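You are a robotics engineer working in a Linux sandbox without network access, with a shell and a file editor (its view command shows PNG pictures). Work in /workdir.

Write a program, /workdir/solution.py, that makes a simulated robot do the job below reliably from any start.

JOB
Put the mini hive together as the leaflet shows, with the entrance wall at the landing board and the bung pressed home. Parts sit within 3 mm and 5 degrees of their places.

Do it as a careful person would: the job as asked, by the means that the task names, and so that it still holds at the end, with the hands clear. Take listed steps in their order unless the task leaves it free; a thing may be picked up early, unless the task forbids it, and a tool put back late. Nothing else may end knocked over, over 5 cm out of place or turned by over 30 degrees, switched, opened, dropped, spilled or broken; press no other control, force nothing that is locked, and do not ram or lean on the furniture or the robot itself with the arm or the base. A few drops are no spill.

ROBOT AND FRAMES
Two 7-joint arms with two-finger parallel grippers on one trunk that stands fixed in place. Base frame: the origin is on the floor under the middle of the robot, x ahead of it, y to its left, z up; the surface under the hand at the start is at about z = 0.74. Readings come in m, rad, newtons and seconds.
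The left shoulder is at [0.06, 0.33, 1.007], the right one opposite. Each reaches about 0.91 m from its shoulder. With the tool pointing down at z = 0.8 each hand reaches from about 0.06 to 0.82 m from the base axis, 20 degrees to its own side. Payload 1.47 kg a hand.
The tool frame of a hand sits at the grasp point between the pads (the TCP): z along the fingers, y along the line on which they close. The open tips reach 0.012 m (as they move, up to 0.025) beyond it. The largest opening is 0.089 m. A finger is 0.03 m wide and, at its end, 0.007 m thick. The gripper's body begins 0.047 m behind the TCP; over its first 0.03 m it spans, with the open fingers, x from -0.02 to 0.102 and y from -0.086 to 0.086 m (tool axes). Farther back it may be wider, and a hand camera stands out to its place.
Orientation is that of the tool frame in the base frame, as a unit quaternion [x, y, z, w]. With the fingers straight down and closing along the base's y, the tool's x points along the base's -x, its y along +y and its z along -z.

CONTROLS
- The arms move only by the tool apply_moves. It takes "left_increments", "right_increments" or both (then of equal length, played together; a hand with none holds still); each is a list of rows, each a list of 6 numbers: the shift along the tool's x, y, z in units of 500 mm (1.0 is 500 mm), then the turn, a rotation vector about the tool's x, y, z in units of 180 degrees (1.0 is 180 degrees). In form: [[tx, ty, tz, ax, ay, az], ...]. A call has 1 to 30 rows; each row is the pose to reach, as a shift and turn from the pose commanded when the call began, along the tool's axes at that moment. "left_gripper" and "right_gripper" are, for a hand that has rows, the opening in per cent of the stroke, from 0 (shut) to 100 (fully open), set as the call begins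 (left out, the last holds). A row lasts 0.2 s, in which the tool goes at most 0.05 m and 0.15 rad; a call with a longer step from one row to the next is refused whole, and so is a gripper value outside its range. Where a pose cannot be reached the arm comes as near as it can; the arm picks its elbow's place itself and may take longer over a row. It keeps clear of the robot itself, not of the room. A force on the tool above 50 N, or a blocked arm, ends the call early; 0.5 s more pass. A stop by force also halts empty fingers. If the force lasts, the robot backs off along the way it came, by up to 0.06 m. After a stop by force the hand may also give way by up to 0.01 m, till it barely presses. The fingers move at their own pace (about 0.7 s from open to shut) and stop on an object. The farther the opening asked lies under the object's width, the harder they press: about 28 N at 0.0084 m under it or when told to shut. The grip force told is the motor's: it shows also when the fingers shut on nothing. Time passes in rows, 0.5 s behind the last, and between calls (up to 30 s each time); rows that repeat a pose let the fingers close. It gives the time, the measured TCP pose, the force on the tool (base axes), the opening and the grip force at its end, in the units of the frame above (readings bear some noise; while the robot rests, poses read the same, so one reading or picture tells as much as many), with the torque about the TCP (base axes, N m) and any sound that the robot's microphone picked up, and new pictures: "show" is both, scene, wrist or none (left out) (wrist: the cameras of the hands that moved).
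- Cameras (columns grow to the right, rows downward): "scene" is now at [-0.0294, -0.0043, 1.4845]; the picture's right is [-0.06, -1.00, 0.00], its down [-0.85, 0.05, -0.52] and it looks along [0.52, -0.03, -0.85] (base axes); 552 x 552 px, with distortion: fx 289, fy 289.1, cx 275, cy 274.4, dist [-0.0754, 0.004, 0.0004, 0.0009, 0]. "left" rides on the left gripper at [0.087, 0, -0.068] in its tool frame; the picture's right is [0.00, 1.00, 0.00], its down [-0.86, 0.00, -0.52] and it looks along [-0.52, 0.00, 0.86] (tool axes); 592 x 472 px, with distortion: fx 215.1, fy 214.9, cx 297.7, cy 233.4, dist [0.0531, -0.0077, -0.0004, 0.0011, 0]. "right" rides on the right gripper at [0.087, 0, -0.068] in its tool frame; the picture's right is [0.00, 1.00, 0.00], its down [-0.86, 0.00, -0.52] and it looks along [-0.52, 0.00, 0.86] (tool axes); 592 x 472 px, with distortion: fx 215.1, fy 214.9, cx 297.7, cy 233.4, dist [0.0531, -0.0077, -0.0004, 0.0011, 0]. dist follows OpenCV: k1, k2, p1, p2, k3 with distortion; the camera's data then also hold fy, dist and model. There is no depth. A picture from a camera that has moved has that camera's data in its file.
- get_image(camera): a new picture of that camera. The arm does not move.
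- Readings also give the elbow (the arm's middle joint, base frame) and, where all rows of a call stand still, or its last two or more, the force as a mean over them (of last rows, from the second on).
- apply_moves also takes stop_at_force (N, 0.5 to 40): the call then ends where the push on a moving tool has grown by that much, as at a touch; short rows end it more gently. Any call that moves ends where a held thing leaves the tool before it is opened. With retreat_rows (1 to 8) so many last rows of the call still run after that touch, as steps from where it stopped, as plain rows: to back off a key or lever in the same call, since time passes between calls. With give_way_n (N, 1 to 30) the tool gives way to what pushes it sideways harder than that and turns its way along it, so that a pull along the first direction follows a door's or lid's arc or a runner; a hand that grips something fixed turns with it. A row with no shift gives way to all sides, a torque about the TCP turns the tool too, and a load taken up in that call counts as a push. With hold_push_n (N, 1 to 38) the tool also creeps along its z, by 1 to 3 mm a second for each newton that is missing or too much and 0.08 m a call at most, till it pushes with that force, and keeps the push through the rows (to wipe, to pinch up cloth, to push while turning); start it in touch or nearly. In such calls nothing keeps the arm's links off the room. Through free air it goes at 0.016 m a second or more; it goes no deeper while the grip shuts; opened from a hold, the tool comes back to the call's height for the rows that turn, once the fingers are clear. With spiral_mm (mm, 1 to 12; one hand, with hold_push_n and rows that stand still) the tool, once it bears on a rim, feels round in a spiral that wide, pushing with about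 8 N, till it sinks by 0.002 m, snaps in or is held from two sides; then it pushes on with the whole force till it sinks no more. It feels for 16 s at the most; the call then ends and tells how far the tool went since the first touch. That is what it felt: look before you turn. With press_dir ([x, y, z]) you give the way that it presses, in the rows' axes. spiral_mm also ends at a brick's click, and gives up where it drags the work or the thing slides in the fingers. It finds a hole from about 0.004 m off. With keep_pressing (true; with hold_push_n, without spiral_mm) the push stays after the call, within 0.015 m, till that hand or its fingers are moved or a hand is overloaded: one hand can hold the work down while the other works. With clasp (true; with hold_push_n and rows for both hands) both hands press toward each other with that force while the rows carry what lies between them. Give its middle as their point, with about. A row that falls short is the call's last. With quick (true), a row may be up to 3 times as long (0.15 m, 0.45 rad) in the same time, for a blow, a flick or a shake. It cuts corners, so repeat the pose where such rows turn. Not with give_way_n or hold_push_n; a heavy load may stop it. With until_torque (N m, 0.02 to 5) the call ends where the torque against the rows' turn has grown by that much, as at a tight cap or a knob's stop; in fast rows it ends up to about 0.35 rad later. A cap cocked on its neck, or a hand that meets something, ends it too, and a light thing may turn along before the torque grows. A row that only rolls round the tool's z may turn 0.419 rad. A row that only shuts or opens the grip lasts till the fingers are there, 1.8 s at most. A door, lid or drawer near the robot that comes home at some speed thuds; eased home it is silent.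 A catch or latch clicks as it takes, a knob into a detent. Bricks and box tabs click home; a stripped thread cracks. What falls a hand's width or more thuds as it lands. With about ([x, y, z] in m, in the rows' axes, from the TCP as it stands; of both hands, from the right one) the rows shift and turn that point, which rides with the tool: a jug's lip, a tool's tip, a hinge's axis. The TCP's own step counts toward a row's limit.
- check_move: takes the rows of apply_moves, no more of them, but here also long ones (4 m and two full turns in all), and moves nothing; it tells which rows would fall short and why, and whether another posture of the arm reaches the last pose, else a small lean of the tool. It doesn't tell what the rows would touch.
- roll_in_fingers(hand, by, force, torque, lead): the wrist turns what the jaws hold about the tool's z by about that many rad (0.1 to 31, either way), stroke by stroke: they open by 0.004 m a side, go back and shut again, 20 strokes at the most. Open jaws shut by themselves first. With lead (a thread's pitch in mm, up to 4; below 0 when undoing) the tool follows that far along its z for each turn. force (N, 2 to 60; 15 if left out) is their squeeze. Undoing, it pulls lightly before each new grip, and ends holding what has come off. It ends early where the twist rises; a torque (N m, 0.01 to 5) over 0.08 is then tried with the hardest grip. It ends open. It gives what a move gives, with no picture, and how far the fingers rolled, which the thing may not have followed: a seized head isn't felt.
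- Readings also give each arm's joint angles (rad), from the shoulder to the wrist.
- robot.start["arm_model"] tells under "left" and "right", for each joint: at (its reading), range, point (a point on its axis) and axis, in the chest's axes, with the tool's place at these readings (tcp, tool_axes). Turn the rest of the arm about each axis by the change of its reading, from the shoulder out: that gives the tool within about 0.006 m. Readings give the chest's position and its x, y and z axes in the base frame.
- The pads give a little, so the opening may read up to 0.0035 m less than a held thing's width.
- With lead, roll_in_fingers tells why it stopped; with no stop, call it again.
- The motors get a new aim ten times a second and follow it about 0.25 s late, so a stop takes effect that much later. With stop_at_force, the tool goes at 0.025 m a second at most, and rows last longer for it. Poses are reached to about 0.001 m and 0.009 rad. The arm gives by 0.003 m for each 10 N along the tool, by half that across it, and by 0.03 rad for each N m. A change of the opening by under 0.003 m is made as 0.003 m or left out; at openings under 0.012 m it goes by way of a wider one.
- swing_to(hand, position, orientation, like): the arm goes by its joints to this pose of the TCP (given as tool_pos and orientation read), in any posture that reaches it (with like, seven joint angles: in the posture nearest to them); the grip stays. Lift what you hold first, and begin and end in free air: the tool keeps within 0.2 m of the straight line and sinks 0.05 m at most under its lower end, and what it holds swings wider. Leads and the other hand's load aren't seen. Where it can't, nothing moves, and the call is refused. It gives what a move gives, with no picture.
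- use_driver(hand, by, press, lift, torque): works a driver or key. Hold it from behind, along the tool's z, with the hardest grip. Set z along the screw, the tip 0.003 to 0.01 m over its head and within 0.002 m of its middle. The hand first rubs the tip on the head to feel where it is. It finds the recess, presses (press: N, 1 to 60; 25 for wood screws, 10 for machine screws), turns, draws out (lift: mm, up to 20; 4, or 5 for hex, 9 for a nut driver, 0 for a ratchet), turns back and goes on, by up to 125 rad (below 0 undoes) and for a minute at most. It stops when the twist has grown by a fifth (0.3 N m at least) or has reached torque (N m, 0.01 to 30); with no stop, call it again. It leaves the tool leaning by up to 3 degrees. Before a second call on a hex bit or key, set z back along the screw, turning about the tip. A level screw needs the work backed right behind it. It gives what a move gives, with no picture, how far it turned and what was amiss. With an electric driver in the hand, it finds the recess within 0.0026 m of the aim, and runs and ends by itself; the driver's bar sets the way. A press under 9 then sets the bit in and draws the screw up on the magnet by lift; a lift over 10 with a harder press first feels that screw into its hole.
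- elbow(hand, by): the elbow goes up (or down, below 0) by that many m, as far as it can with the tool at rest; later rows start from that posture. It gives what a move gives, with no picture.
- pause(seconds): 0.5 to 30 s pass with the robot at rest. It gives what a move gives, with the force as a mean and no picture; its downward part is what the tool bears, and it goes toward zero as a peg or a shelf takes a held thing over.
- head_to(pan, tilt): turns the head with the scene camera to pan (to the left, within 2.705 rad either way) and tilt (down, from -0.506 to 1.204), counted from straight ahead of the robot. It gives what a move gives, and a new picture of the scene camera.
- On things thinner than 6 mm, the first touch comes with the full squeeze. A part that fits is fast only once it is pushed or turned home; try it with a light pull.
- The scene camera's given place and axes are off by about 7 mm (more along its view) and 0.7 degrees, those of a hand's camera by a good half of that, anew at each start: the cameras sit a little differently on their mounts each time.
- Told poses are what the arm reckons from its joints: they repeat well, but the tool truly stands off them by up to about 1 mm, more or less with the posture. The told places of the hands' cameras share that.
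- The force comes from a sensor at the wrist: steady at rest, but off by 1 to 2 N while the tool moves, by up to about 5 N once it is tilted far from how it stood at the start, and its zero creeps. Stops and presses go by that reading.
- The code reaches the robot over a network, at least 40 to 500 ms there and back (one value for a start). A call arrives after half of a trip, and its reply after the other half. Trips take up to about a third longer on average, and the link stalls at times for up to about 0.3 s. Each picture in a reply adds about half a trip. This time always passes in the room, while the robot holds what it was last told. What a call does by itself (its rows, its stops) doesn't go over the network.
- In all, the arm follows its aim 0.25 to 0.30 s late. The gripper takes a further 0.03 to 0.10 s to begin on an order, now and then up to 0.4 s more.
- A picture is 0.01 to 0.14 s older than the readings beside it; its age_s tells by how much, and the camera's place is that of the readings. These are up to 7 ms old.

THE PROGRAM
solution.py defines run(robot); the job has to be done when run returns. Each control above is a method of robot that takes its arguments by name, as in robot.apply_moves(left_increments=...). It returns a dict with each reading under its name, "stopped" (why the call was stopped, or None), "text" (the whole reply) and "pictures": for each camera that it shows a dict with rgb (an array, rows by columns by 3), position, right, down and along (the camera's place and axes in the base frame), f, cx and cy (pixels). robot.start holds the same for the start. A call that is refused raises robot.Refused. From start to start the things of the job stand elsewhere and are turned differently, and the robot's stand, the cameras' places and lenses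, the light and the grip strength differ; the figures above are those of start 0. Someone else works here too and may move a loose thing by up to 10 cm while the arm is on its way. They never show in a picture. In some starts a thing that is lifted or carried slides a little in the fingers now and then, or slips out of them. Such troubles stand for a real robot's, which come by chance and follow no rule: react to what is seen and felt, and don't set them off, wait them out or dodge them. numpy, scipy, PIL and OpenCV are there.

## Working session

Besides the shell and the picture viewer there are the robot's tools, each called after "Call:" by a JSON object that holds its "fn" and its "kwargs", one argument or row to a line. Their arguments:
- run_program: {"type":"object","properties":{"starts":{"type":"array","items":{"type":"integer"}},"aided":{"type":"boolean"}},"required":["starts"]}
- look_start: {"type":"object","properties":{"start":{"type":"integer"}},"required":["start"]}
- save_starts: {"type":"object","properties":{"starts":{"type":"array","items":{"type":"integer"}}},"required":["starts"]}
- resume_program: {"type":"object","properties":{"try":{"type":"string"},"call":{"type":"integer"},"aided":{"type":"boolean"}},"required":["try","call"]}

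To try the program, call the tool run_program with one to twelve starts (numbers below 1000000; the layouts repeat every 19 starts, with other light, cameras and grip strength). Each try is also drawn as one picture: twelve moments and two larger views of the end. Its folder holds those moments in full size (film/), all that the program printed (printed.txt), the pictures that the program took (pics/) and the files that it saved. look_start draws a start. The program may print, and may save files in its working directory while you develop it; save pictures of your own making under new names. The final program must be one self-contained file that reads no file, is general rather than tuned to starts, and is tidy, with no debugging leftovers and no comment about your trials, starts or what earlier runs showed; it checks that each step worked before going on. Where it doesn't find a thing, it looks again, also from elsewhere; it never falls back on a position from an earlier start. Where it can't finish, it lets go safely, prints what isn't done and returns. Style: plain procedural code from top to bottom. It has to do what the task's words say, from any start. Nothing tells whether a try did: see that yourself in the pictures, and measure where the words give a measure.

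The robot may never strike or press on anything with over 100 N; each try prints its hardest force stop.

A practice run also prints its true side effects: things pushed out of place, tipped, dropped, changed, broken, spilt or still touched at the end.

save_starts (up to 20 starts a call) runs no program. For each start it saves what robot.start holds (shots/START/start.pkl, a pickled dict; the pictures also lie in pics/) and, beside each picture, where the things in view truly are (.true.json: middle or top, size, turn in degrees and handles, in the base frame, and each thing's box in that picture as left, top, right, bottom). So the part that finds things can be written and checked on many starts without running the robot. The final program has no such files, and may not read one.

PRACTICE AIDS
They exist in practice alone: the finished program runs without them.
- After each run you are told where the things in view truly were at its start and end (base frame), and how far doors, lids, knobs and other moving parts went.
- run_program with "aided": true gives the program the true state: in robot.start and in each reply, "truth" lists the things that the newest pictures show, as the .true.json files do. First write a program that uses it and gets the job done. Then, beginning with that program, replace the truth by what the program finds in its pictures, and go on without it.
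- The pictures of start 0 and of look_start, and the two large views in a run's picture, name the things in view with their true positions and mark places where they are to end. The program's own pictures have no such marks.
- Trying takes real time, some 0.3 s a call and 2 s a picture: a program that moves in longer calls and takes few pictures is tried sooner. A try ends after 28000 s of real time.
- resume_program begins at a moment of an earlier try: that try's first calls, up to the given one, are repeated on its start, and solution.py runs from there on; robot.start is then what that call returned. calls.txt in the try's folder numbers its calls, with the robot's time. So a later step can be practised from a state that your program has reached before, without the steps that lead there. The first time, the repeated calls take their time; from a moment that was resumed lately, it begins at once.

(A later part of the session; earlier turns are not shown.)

```bash
cd /workdir; cat src/h_build.py src/z_run.py
```

```text
# ---------------------------------------------------------------- building

# kind: how high over its seat a part meets its guides, how low it has to be to count as in them and
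# the play it has there along x and y (mm), and by how much it may sag or swivel in the grip (degrees)
FITS = {
    "entrance wall": (105, 3, (0.6, 0.8), 0.15),
    "plain long wall": (105, 3, (0.6, 0.8), 0.15),
    "short wall": (105, 3, (0.8, 0.6), 0.15),
    "entrance gate": (19, 12, (0.5, 0.8), 0.25),
    "wax frame": (15, 3, (1.0, 1.5), 0.3),
    "frame feeder": (15, 3, (1.0, 1.5), 0.3),
    "crown board": (0, 3, (2.0, 2.0), 1.0),
    "cork bung": (6, 8, (0.8, 0.8), 2.0),
    "hive roof": (21, 5, (1.5, 1.5), 0.6),
}
# Where to try, in units of that play, when a part meets the rim of its guides.
TRIALS = ((0, 0), (0, 0), (1.2, 0), (-1.2, 0), (0, 1.2), (0, -1.2), (1.2, 1.2), (-1.2, -1.2), (1.2, -1.2), (-1.2, 1.2),
          (2.4, 0), (-2.4, 0), (0, 2.4), (0, -2.4))


def still_there(job, name, views):
    """Refine a lying part's pose from these pictures; fails if it is not where it was."""
    world, part = job["world"], job["world"]["things"][name]
    before, middle = part["pose"], shift(z=part["shape"]["high"][2] / 2)
    if name == "cork bung":
        firm = doubt(2, (5, 5, 1), middle)
    else:
        firm = doubt(1.5, 1, middle) if tilted(before) else doubt((3, 3, 0.7), (0.1, 0.1, 1.5))
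    if not borne_out(fit(world, views, {name: firm})[name]):
        part["pose"] = before
        raise Mishap(f"the {name} is not where it was")


def holds_something(job, hand):
    return opening_of(job, hand) > 0.003 and job["reading"][hand + "_grasp_force"] > 5


def check_grip(job, name, plan):
    if not (holds_something(job, plan["hand"]) and -0.005 < opening_of(job, plan["hand"]) - plan["width"] < 0.003):
        raise Mishap(f"the {name} is not between the fingers")


def backed_off(plan):
    """The tool's pose on the part when the fingers are just clear of it."""
    return shift(*0.045 * plan["out"]) @ plan["tool"]


def take(job, name, plan):
    """Grip a part and lift it."""
    hand, part = plan["hand"], job["world"]["things"][name]
    if not travel(job, hand, plan["entry"], plan["posture"]):
        raise Mishap(f"the {hand} arm finds no way to the {name}")
    if opening_of(job, hand) < 0.08:
        set_fingers(job, hand, FULL_OPENING)
    still_there(job, name, [look(job, hand)])
    set_fingers(job, hand, min(plan["width"] + 0.014, 0.086))
    glide(job, hand, part["pose"] @ backed_off(plan))
    still_there(job, name, [look(job, hand)])
    goal = part["pose"] @ plan["tool"]
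    glide(job, hand, part["pose"] @ backed_off(plan))
    if feel(job, hand, goal, 0.005, 6) and apart(tool_of(job, hand), goal, 1.5, 1):
        raise Mishap(f"the fingers met something beside the {name}")
    # The pads centre and square a flat part, but leave it as it lies within their plane.
    keep = (1, 0, 1, 0, 1, name == "entrance gate")
    plan["tool"] = plan["tool"] @ twist_pose(twist_between(goal, tool_of(job, hand)) * keep)
    set_fingers(job, hand, 0)
    check_grip(job, name, plan)
    plan["origin"] = part["pose"]
    glide(job, hand, raised(goal, 0.02), 0.007)
    glide(job, hand, at_height(goal, plan["lift"]), 0.03)


def view_hive(job, name, hand):
    """Pictures from the working hand and the watching one. The hive is put where they show it."""
    world, things = job["world"], job["world"]["things"]
    views = [look(job, camera) for camera in (hand, OTHER[hand]) if job["post"][camera] != "parked"]
    before = things["hive floor"]["pose"]
    rating = fit(world, views[:1], {"hive floor": doubt((1.5, 1.5, 1), (0.08, 0.08, 0.5))})["hive floor"]
    change = things["hive floor"]["pose"] @ np.linalg.inv(before) if borne_out(rating) and rating[1] > 20 else np.eye(4)
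    things["hive floor"]["pose"] = before
    for member in ["hive floor"] + job["done"]:
        things[member]["pose"] = change @ things[member]["pose"]
    for view in views[1:]:
        fit(world, [view], {"hive floor": doubt(0.01, 0.002)}, (3, 2), drifts=[(view, doubt(1, 0.15))])
    if name == "cork bung":
        fit(world, views, {"crown board": doubt((1.5, 1.5, 0.7), (0.08, 0.08, 0.5))})
    return views


def sight(job, name, plan):
    """Find where the hive stands and how the held part sits. Returns the tool's pose on the part."""
    world, hand, part = job["world"], plan["hand"], job["world"]["things"][name]
    check_grip(job, name, plan)
    tool, sag = tool_of(job, hand), FITS[PARTS[name][0]][3] if plan["to hive"] else 1.5
    unsure = 1.5 * tilted(plan["origin"])
    part["pose"] = gripped = tool @ np.linalg.inv(plan["tool"])
    views = view_hive(job, name, hand)
    slid = [tool @ turn(Y * a * DEG) @ np.linalg.inv(plan["tool"]) for a in range(-24, 25, 2)]
    shifts = grid((0.018, 0, 0.018), 0.0015) @ tool[:3, :3].T
    if_slid = search(world, views, name, slid, shifts, doubt((2, 0.4, 2), (sag, 1, sag), plan["tool"]), count=3)
    slid_pose, part["pose"] = part["pose"], gripped
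    as_gripped = fit(world, views, {name: doubt(0.4 + unsure * (X + Z), sag + unsure * Y, plan["tool"])})[name]
    if borne_out(if_slid) and if_slid[0] > as_gripped[0] + 0.08:
        plan["tool"], part["pose"] = np.linalg.inv(slid_pose) @ tool, slid_pose
    elif not borne_out(as_gripped, 0.45):
        raise Mishap(f"the {name} sits askew in the fingers")
    return np.linalg.inv(part["pose"]) @ tool


def sink(job, hand, bottom, mouth):
    """Lower the held part by feel, slowly where it may meet something. Returns the height that is left."""
    touched = lower(job, hand, bottom + mouth - 0.006, 0.001, 3.5)
    if not touched or tool_of(job, hand)[2, 3] < bottom + mouth - 0.004:
        for _ in range(3):
            if job["aim"][hand][2, 3] > bottom + 0.012:
                lower(job, hand, bottom + 0.005, 0.004, 9)
            elif tool_of(job, hand)[2, 3] > bottom + 0.0015:
                lower(job, hand, bottom - 0.004, 0.001, 6)
    return tool_of(job, hand)[2, 3] - bottom


def set_in(job, name, plan):
    """Carry the held part to the hive and lower it into its seat."""
    world, hand = job["world"], plan["hand"]
    mouth, caught, play, _ = FITS[PARTS[name][0]]
    mouth, size = mouth * MM, world["things"][name]["shape"]["high"]
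    stand_off = shift(x=-0.015 if name == "entrance gate" else 0)
    above = at_least(world, seat_near(world, name, plan["goal"]) @ stand_off, carry_height(name)) @ plan["tool"]
    glide(job, hand, above, 0.03, via=at_height(above, plan["lift"]))
    watch(job, OTHER[hand])
    grip = sight(job, name, plan)
    glide(job, hand, at_least(world, seat_near(world, name, plan["goal"]), carry_height(name)) @ grip)
    for trial in TRIALS:
        hover = (seat_near(world, name, plan["goal"]) @ grip)[2, 3] + mouth + 0.006
        if job["aim"][hand][2, 3] > hover:
            lower(job, hand, hover, 0.005, 5)
        else:
            glide(job, hand, at_height(job["aim"][hand], hover), 0.008)
        grip = sight(job, name, plan)
        goal = seat_near(world, name, plan["goal"]) @ shift(*np.multiply(trial, play) * MM) @ grip
        glide(job, hand, raised(goal, mouth + 0.005), 0.01)
        settle(job, hand, raised(goal, mouth + 0.005), np.linalg.inv(grip)[:3, 3], 2 * size[:2].max(), 0.4 * min(play))
        if sink(job, hand, goal[2, 3], mouth) < caught * MM:
            return
    raise Mishap(f"the {name} does not go in")


def stand_up(job, name, plan):
    """Carry the held part to its free patch of the board and set it down there by feel."""
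    hand, goal = plan["hand"], plan["goal"]
    glide(job, hand, at_height(goal @ plan["tool"], plan["lift"]), 0.03)
    for height in (0.04, 0.008):
        glide(job, hand, raised(goal @ sight(job, name, plan), height), 0.02)
    if not lower(job, hand, job["aim"][hand][2, 3] - 0.014, 0.001, 3):
        raise Mishap(f"the {name} does not touch the board")
    job["world"]["things"][name]["pose"] = goal


def let_go(job, plan):
    hand = plan["hand"]
    set_fingers(job, hand, max(plan["width"], opening_of(job, hand)) + 0.0045)
    glide(job, hand, job["aim"][hand] @ np.linalg.inv(plan["tool"]) @ backed_off(plan), 0.01)


def put_back(job, name, plan):
    """Set the held part down where it was taken, by feel; failing that, on what lies under it."""
    world, hand = job["world"], plan["hand"]
    goal = plan["origin"] @ plan["tool"]
    world["things"][name]["pose"] = plan["origin"]
    with contextlib.suppress(Mishap):
        if np.linalg.norm((goal - job["aim"][hand])[:2, 3]) > 0.01:
            glide(job, hand, at_height(goal, plan["lift"]), 0.02, via=at_height(job["aim"][hand], plan["lift"]))
        for x, y in TRIALS[2:6]:
            lower(job, hand, goal[2, 3] - 0.002, 0.004, 5)
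            if tool_of(job, hand)[2, 3] < goal[2, 3] + 0.004:
                return
            glide(job, hand, shift(x * MM, y * MM, tool_of(job, hand)[2, 3] + 0.005 - goal[2, 3]) @ goal)
    lower(job, hand, goal[2, 3] - 0.002, 0.004, 5)


def press_bung(job, hand):
    """Press the bung with the shut fingertips till it is heard to snap home."""
    world = job["world"]
    top = seats_of(world, "cork bung")[0] @ shift(z=0.019)
    tips = [top @ pinch(0 * Z, -Z, turn(Z * a * DEG)[:3, 0], 0, 0) for a in range(0, 360, 30)]
    glide(job, hand, at_least(world, job["aim"][hand], travel_height(job)), opening=0)
    if not travel_to_one_of(job, hand, [at_least(world, tip, travel_height(job)) for tip in tips], np.zeros(12)):
        raise Mishap("the cork bung is out of reach")
    tip = at_height(job["aim"][hand], tips[0][2, 3])
    # Under load the arm yields away from its shoulder. Pressing a little toward it keeps the crown board still.
    shoulder = placed(job["chest"], np.array(job["arms"][hand]["point"][0]))
    way = unit(0.27 * unit((shoulder - tip[:3, 3]) * (1, 1, 0)) - Z)
    if not feel(job, hand, raised(tip, 0.012), 0.005, 6):
        feel(job, hand, raised(tip, -0.003), 0.002, 6)
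    for force in (16, 24, 32, 38, 38):
        if not job["snapped"]:
            move(job, hand, [job["aim"][hand]] * 10, hold_push_n=force, press_dir=(way @ tip[:3, :3]).tolist())
    move(job, hand, line(job["aim"][hand], shift(*-0.05 * way) @ job["aim"][hand], 0.01))
    glide(job, hand, raised(tip, 0.04), 0.01)


def seen_on_hive(job, name, hand):
    """Look for a part in its seat, and from more sides if need be; it may also have stuck on its way down."""
    world, part = job["world"], job["world"]["things"][name]
    last = part["pose"]
    part["pose"] = seat_near(world, name, last)
    set_fingers(job, hand, FULL_OPENING)
    if name in COVERS:
        rise(job, hand)
        face(job, hand, raised(world["things"]["hive floor"]["pose"], 0.09)[:3, 3], -40 * SIDE[hand], 48)
    views = view_hive(job, name, hand)
    part["pose"] = seat = seat_near(world, name, last)
    if borne_out(fit(world, views, {name: doubt(1.5, 0.7)})[name], 0.64):
        return True
    rise(job, hand)
    views += filter(None, [look_at(job, hand, seat[:3, 3], heading, 25) for heading in (-40, 40)])
    height = (FITS[PARTS[name][0]][0] + 10) * MM / 2
    if borne_out(search(world, views, name, [raised(seat, height)], grid((0.015, 0.015, height), 0.003), doubt(3, 4)), 0.6):
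        return True
    part["pose"] = last
    return False


def is_within(world, name, mm, degrees):
    pose = world["things"][name]["pose"]
    return not apart(seat_near(world, name, pose), pose, mm, degrees)


def make_plan(job, name):
    """Plan for the hand on the part's side, or for the other one where that is awkward."""
    things = job["world"]["things"]
    near = "left" if twist_between(things["hive floor"]["pose"], things[name]["pose"])[1] > 0 else "right"
    far = OTHER[near]
    for planner, turns in ((plan_setting_in, ((near, watch), (far, park), (near, park))), (plan_standing_up, ((far, park), (near, park)))):
        costs = {}
        for hand, wait in turns:
            take_turn(job, hand, wait)
            plan = planner(job, name, hand)
            costs[hand] = plan["cost"] if plan else np.inf
            if costs[hand] < 9:
                break
        else:
            if costs[far] < costs[near]:
                take_turn(job, far)
                plan = planner(job, name, far)
        if plan:
            return {**plan, "to hive": planner is plan_setting_in}
    raise Mishap(f"the {name} is out of reach")


def carry_out(job, name, plan):
    """Take a part to its goal and let go of it. After a mishap, put it back, or note where it was lost."""
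    hand, part = plan["hand"], job["world"]["things"][name]
    try:
        take(job, name, plan)
        (set_in if plan["to hive"] else stand_up)(job, name, plan)
        let_go(job, plan)
        if name == "cork bung" and plan["to hive"]:
            press_bung(job, hand)
    except Mishap as mishap:
        print(f"Starting over: {mishap}.")
        if "origin" in plan and holds_something(job, hand):
            put_back(job, name, plan)
        elif "origin" in plan:
            part["pose"] = tool_of(job, hand) @ np.linalg.inv(plan["tool"])
        let_go(job, plan)


def install(job, name):
    """Put one part in its place. Where that goes wrong, find the part again and start over."""
    world, part = job["world"], job["world"]["things"][name]
    for attempt in range(8):
        plan, job["snapped"] = make_plan(job, name), False
        carry_out(job, name, plan)
        at_hive = np.linalg.norm((seats_of(world, name)[0] - part["pose"])[:2, 3]) < 0.04
        seen = at_hive and seen_on_hive(job, name, plan["hand"])
        allowed = 1.9 if name in COVERS and attempt < 3 else 2.5
        if job["snapped"] if name == "cork bung" else seen and is_within(world, name, allowed, 3):
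            return
        if not seen:
            find_again(job, name)
    raise Mishap(f"the {name} could not be put in")


def run(robot):
    start = robot.start
    chest = shift(*start["chest position"])
    chest[:3, :3] = Rotation.from_matrix(np.array(start["chest axes"]).T).as_matrix()
    world = {"things": {}, "mount": {camera: np.eye(4) for camera in HANDS + ("scene",)}}
    job = {"robot": robot, "reading": start, "arms": start["arm_model"], "chest": chest, "world": world,
           "post": dict.fromkeys(HANDS), "done": [], "snapped": False}
    job["aim"] = {hand: tool_of(job, hand) for hand in HANDS}
    try:
        survey(job)
        for name in PARTS:
            install(job, name)
            job["done"].append(name)
            if name == "cork bung" and not is_within(world, "crown board", 2.6, 3):
                install(job, "crown board")
        print("The hive is built.")
    except (Mishap, robot.Refused) as trouble:
        print(f"Stopped: {trouble}. Not put in: {', '.join(name for name in PARTS if name not in job['done'])}.")
    for hand in HANDS:
        if job["post"][hand]:
            with contextlib.suppress(Mishap, robot.Refused):
                park(job, hand)
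```

```bash
cd /workdir; cat src/g_look.py src/f_motion.py
```

```text
# ---------------------------------------------------------------- looking about

# Views for the left hand, mirrored for the right: the spot on the board, the heading and the slant.
SURVEY = ((0.03, 0.05, -30, 48), (-0.06, 0.16, 0, 10), (0.02, 0.24, 35, 31), (-0.03, 0.1, 95, 20),
          (0.05, 0.05, 60, 31), (0, 0.1, 10, 31), (0.05, 0, -60, 20))


def look(job, camera):
    hands = [(gripper_solids(opening_of(job, hand)) + CAMERA_BODY * (hand != camera), tool_of(job, hand)) for hand in HANDS]
    view = new_view(job["robot"].get_image(camera=camera)["pictures"][camera], camera, hands)
    if camera in HANDS:
        # Counted from the tool's reading, what is seen lies where the tool will find it.
        view["told"][:3, 3] = placed(tool_of(job, camera), CAMERA_SPOT)
    return view


def face(job, hand, target, heading, slant):
    """Turn a hand's camera on a point from about this heading and slant (degrees). False if that is out of reach."""
    goals, extra = [], []
    for more_heading, more_slant, back in itertools.product((0, -25, 25, -50, 50), (0, -14, 14), (0, 0.05)):
        tool = turn(Z * (heading + more_heading) * DEG) @ turn(Y * (180 + CAMERA_SLANT - slant - more_slant) * DEG)
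        sight = tool[:3, :3] @ turn(-Y * CAMERA_SLANT * DEG)[:3, 2]
        lens = tool[:3, :3] @ CAMERA_SPOT
        height = job["world"]["things"]["board"]["pose"][2, 3] + travel_height(job) + lens[2] - target[2]
        tool[:3, 3] = target + sight * height / sight[2] - lens - back * X
        goals.append(tool)
        extra.append((more_heading / 20) ** 2 + (more_slant / 10) ** 2 + 20 * back)
    return travel_to_one_of(job, hand, goals, extra)


def look_at(job, hand, target, heading, slant):
    return look(job, hand) if face(job, hand, target, heading, slant) else None


def borne_out(rating, least=0.55):
    return rating[0] > least and rating[1] > 8


def find_kit(job):
    """Find the work board roughly, with the head camera."""
    world = {"mount": job["world"]["mount"], "things": {"kit": {"shape": packed_kit()}}}
    poses = [shift(0.5, 0, TABLE_HEIGHT + 0.01) @ turn(Z * a * DEG) for a in range(-30, 31, 3)]
    view = new_view(job["reading"]["pictures"]["scene"], "scene")
    for pan, tilt in ((0, 1.0), (-0.3, 0.9), (0.3, 0.9), (0, 0.7)):
        if borne_out(search(world, [view], "kit", poses, grid((0.24, 0.36, 0), 0.008), doubt(10, (1, 1, 3))), 0.68):
            return world
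        for hand in HANDS:
            glide(job, hand, shift(0.22, 0.47 * SIDE[hand], 1.08) @ turn(Y * np.pi))
        job["reading"] = job["robot"].head_to(pan=pan, tilt=tilt)
        view = look(job, "scene")
    raise Mishap("the kit is not to be seen")


def survey(job):
    """Find the kit, and from several views of it how each hand's camera sits on its mount."""
    world, kit_world = job["world"], find_kit(job)
    kit, views = kit_world["things"]["kit"], []
    kit["pose"] = upright(kit["pose"], TABLE_HEIGHT + 0.01)
    world["things"]["board"] = {"shape": SHAPES["board"], "pose": kit["pose"]}
    for hand in ("right", "left"):
        take_turn(job, hand)
        side, seen = SIDE[hand], 0
        for x, y, heading, slant in SURVEY:
            view = seen < 4 and look_at(job, hand, placed(kit["pose"], np.array([x, y * side, 0.05])), heading * side, slant)
            if not view:
                continue
            known, reach = kit["pose"], 0.02 if views else 0.036
            rating = search(kit_world, [view], "kit", [known @ turn(Z * a * DEG) for a in (-2, 0, 2)], grid((reach, reach, 0.016), 0.004), doubt(10, 1.5), 3, 3)
            if borne_out(rating, 0.68):
                known = known if views else kit["pose"]
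                view["own"] = np.linalg.inv(view["told"]) @ known @ np.linalg.inv(kit["pose"]) @ view["told"]
                views.append(view)
                seen += 1
            kit["pose"] = known
        if seen < 3:
            raise Mishap(f"the {hand} hand's camera does not show the kit")
    fit(kit_world, views, {"kit": doubt(10, 1.5)}, (3, 3, 3), HANDS, [(view, doubt(0.5, 0.07)) for view in views])
    world["things"]["board"]["pose"] = board = upright(kit["pose"], kit["pose"][2, 3])
    world["things"]["hive floor"] = {"shape": SHAPES["hive floor"], "pose": board @ JIG}
    for name, (kind, holder, _) in PARTS.items():
        if holder:
            world["things"][name] = {"shape": SHAPES[kind], "pose": board @ shift(*np.array(holder) * MM)}
    for name in COVERS:
        world["things"][name] = {"shape": SHAPES[name], "pose": board}
        if not borne_out(locate(world, views[1::2], name, board, (0.24, 0.5, 0))):
            find_again(job, name)


def locate(world, views, name, spot, reach):
    """Search the pictures for a loose part that rests within reach of a spot; returns how well it fits."""
    board = world["things"]["board"]["pose"]
    rest = upright(spot, board[2, 3])
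    if name == "cork bung":
        poses = [raised(rest, -0.003)] + [raised(rest, 0.007) @ turn(Z * a * DEG) @ turn(Y * tilt * DEG) @ shift(z=-0.0095)
                                          for tilt in (40, 80) for a in range(0, 360, 45)]
        step, firm = 0.005, doubt(8, (20, 20, 1), shift(z=0.01))
    else:
        poses = [rest @ turn(Z * a * DEG) for a in range(0, 360 if len(seats_of(world, name)) == 1 else 180, 5)]
        step, firm = 0.008, doubt((8, 8, 3), (2, 2, 5))
    shifts, size = grid(reach, step), world["things"][name]["shape"]["high"][:2].min()
    shifts = shifts[gap_to(ROOM[:1], placed(np.linalg.inv(board), rest[:3, 3] + shifts)) < 0.015]
    for solids, pose in bodies_of(world, ("board", name)):
        shifts = shifts[gap_to(solids, placed(np.linalg.inv(pose), rest[:3, 3] + 5 * MM * Z + shifts)) > max(size - 0.01, 0.015)]
    rating = search(world, views, name, poses, shifts, firm, 3)
    return find_bung_tilt(world, views) if name == "cork bung" else rating


def find_bung_tilt(world, views):
    """The bung's outline hardly shows its tilt: try many about its middle, and favour those in which it can rest."""
    bung, middle, results = world["things"]["cork bung"], shift(z=0.0095), []
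    spot, corners = shift(*(bung["pose"] @ middle)[:3, 3]), corners_of(bung["shape"]["solids"])
    ground, back = SHAPES["board"]["solids"] + ROOM, np.linalg.inv(world["things"]["board"]["pose"])
    for tilt, heading in [(0, 0), *itertools.product((15, 30, 45, 60, 85), range(0, 360, 45))]:
        bung["pose"] = spot @ turn(Z * heading * DEG) @ turn(Y * tilt * DEG) @ np.linalg.inv(middle)
        share, amount = fit(world, views, {"cork bung": doubt(3, (10, 10, 1) if tilt else 0.1, middle)})["cork bung"]
        afloat = abs(gap_to(ground, placed(back @ bung["pose"], corners)).min())
        results.append(((share - 20 * afloat + 0.04 * (tilt == 0), amount), bung["pose"]))
    rating, bung["pose"] = max(results, key=lambda r: r[0])
    return rating


def find_again(job, name):
    """Look for a part from several sides: around where it was, then all over the board."""
    world, part = job["world"], job["world"]["things"][name]
    board, last = world["things"]["board"]["pose"], part["pose"]
    for spot, reach in [(upright(last, board[2, 3]), 0.15)] + [(board @ shift(y=y), 0.24) for y in (-0.28, 0, 0.28)]:
        hand = "left" if spot[1, 3] > 0 else "right"
        take_turn(job, hand)
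        set_fingers(job, hand, FULL_OPENING)
        views = list(filter(None, [look_at(job, hand, spot[:3, 3], *angles) for angles in ((0, 12), (-50, 28), (50, 28))]))
        if views and PARTS[name][0] not in PAINTS:
            if borne_out(locate(world, views, name, spot, (reach, reach, 0)), 0.55 if name == "cork bung" else 0.72):
                return
        if views and name != "cork bung" and borne_out(search_tumbled(world, views, name, spot, reach), 0.62):
            return
    part["pose"] = last
    raise Mishap(f"the {name} is not to be seen")


# ---------------------------------------------------------------- moving

class Mishap(Exception):
    """A step went wrong."""


def tool_of(job, hand):
    tool = shift(*job["reading"][hand + "_tool_pos"])
    tool[:3, :3] = Rotation.from_quat(job["reading"][hand + "_orientation"]).as_matrix()
    return tool


def opening_of(job, hand):
    return job["reading"][hand + "_gripper_width"]


def move(job, hand, poses, **options):
    """Take the tool through these poses, a row each. Returns why it stopped early, or None."""
    for k in range(0, len(poses), 30):
        rows = [(twist_between(job["aim"][hand], p) / np.repeat((0.5, np.pi), 3)).tolist() for p in poses[k:k + 30]]
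        job["reading"] = job["robot"].apply_moves(**{hand + "_increments": rows}, **options)
        job["snapped"] |= "snap" in job["reading"]["text"]
        # Rows count from the commanded pose, which is not told: it is the last row, unless the tool stands clearly off that.
        last = poses[k:k + 30][-1]
        errors = error_between(last, tool_of(job, hand))
        job["aim"][hand] = nudged(last, errors * (abs(errors) > np.repeat((0.8 * MM, 0.45 * DEG), 3)))
        if job["reading"]["stopped"]:
            return job["reading"]["stopped"]
    return None


def line(start, end, step, turn_step=0.12):
    """Poses along a straight line, after start and up to end."""
    errors = error_between(start, end)
    count = int(max(np.linalg.norm(errors[:3]) / step, np.linalg.norm(errors[3:]) / turn_step) - 1e-6) + 1
    return [between(start[None], end[None], k / count)[0] for k in range(1, count + 1)]


def glide(job, hand, goal, step=0.04, opening=None, via=None):
    """Go straight to a pose, or by way of another, with nothing in the way."""
    start = job["aim"][hand]
    poses = line(start, goal, step) if via is None else line(start, via, step) + line(via, goal, step)
    stopped = move(job, hand, poses, **({} if opening is None else fingers_to(hand, opening)))
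    if not stopped and apart(job["aim"][hand], goal, 1.6, 0.8):
        stopped = move(job, hand, line(job["aim"][hand], goal, step))
    if stopped or apart(job["aim"][hand], goal, 7, 3):
        raise Mishap(f"the {hand} hand did not get where it should: {stopped or 'out of reach'}")


def fingers_to(hand, opening):
    return {hand + "_gripper": float(np.clip(100 * opening / FULL_OPENING, 0, 100))}


def set_fingers(job, hand, opening):
    move(job, hand, [job["aim"][hand]], **fingers_to(hand, opening))


def feel(job, hand, goal, step, force):
    """Go straight to a pose, or till the hand feels that force. True at a touch."""
    return move(job, hand, line(job["aim"][hand], goal, step), stop_at_force=force) is not None


def lower(job, hand, height, step, force):
    return feel(job, hand, at_height(job["aim"][hand], height), step, force)


def settle(job, hand, goal, point, length, mm):
    """Bring a point that rides with the tool, and a line of this length through it, within mm of their goal.

    The arm makes no step under about 1 mm or half a degree, but each detour leaves a new small error.
    """
    aim = goal
    for _ in range(8):
        errors = error_between(tool_of(job, hand) @ shift(*point), goal @ shift(*point))
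        wrong = abs(errors) * (1, 1, 0, 0, 0, length / 2) > np.array((1, 1, 1, 1, 1, 0.75)) * mm * MM
        if not wrong.any():
            break
        aim = nudged(aim, 0.5 * errors * wrong)
        glide(job, hand, aim, via=nudged(aim, np.sign(errors) * wrong * np.repeat((2.4 * MM, 1.1 * DEG), 3)))


def rise(job, hand):
    above = at_least(job["world"], job["aim"][hand], travel_height(job))
    if apart(job["aim"][hand], above, 3, 1):
        glide(job, hand, above)


def travel(job, hand, goal, posture):
    """Go through free air: straight, or by the joints where a posture is given. False if the arm refuses."""
    if posture is None:
        glide(job, hand, goal)
        return True
    orientation = Rotation.from_matrix(goal[:3, :3]).as_quat().tolist()
    try:
        job["reading"] = job["robot"].swing_to(hand=hand, position=goal[:3, 3].tolist(), orientation=orientation, like=posture.tolist())
    except job["robot"].Refused:
        return False
    job["aim"][hand] = tool_of(job, hand)
    if job["reading"]["stopped"]:
        raise Mishap(f"the {hand} arm was stopped: {job['reading']['stopped']}")
    return True


def travel_to_one_of(job, hand, goals, extra):
    """Go to the handiest of these poses, all well above the kit. False if none can be reached."""
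    extra = np.array(extra, float)
    for _ in range(4):
        cost, k, posture = best_route(job, hand, np.array(goals)[:, None], extra)
        if np.isfinite(cost) and travel(job, hand, goals[k], posture):
            return True
        extra[k] = np.inf
    return False


def park(job, hand):
    """Bring a hand out of the other's way and out of the head camera's view."""
    if job["post"][hand] != "parked":
        rise(job, hand)
        spot = shift(0.22, 0.47 * SIDE[hand], 1.08) @ turn(Y * np.pi)
        if not travel_to_one_of(job, hand, [spot @ turn(Z * k * 45 * DEG) for k in range(8)], np.zeros(8)):
            raise Mishap(f"the {hand} hand finds no way to its parking place")
        job["post"][hand] = "parked"


def watch(job, hand):
    """Post a hand where its camera sees the hive and the space over it from the side, or else park it."""
    if job["post"][hand] != "watching":
        rise(job, hand)
        hive, side, goals, extra = job["world"]["things"]["hive floor"]["pose"], SIDE[hand], [], []
        for bearing, distance, (lean, spin) in itertools.product((42, 52, 62), (0.35, 0.39), ((20, 50), (30, 45), (40, 55), (50, 30))):
            goals.append(hive @ turn(-Z * side * bearing * DEG) @ shift(x=-distance, z=0.3) @ turn(Y * (180 - lean) * DEG)
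                         @ turn(-Z * side * spin * DEG) @ shift(*-CAMERA_SPOT))
            extra.append(((bearing - 48) / 12) ** 2 + 30 * distance)
        if travel_to_one_of(job, hand, goals, extra):
            set_fingers(job, hand, 0)
            job["post"][hand] = "watching"
        else:
            park(job, hand)


def take_turn(job, hand, wait=park):
    """Give the space over the board to this hand."""
    wait(job, OTHER[hand])
    job["post"][hand] = "working"
    rise(job, hand)
```

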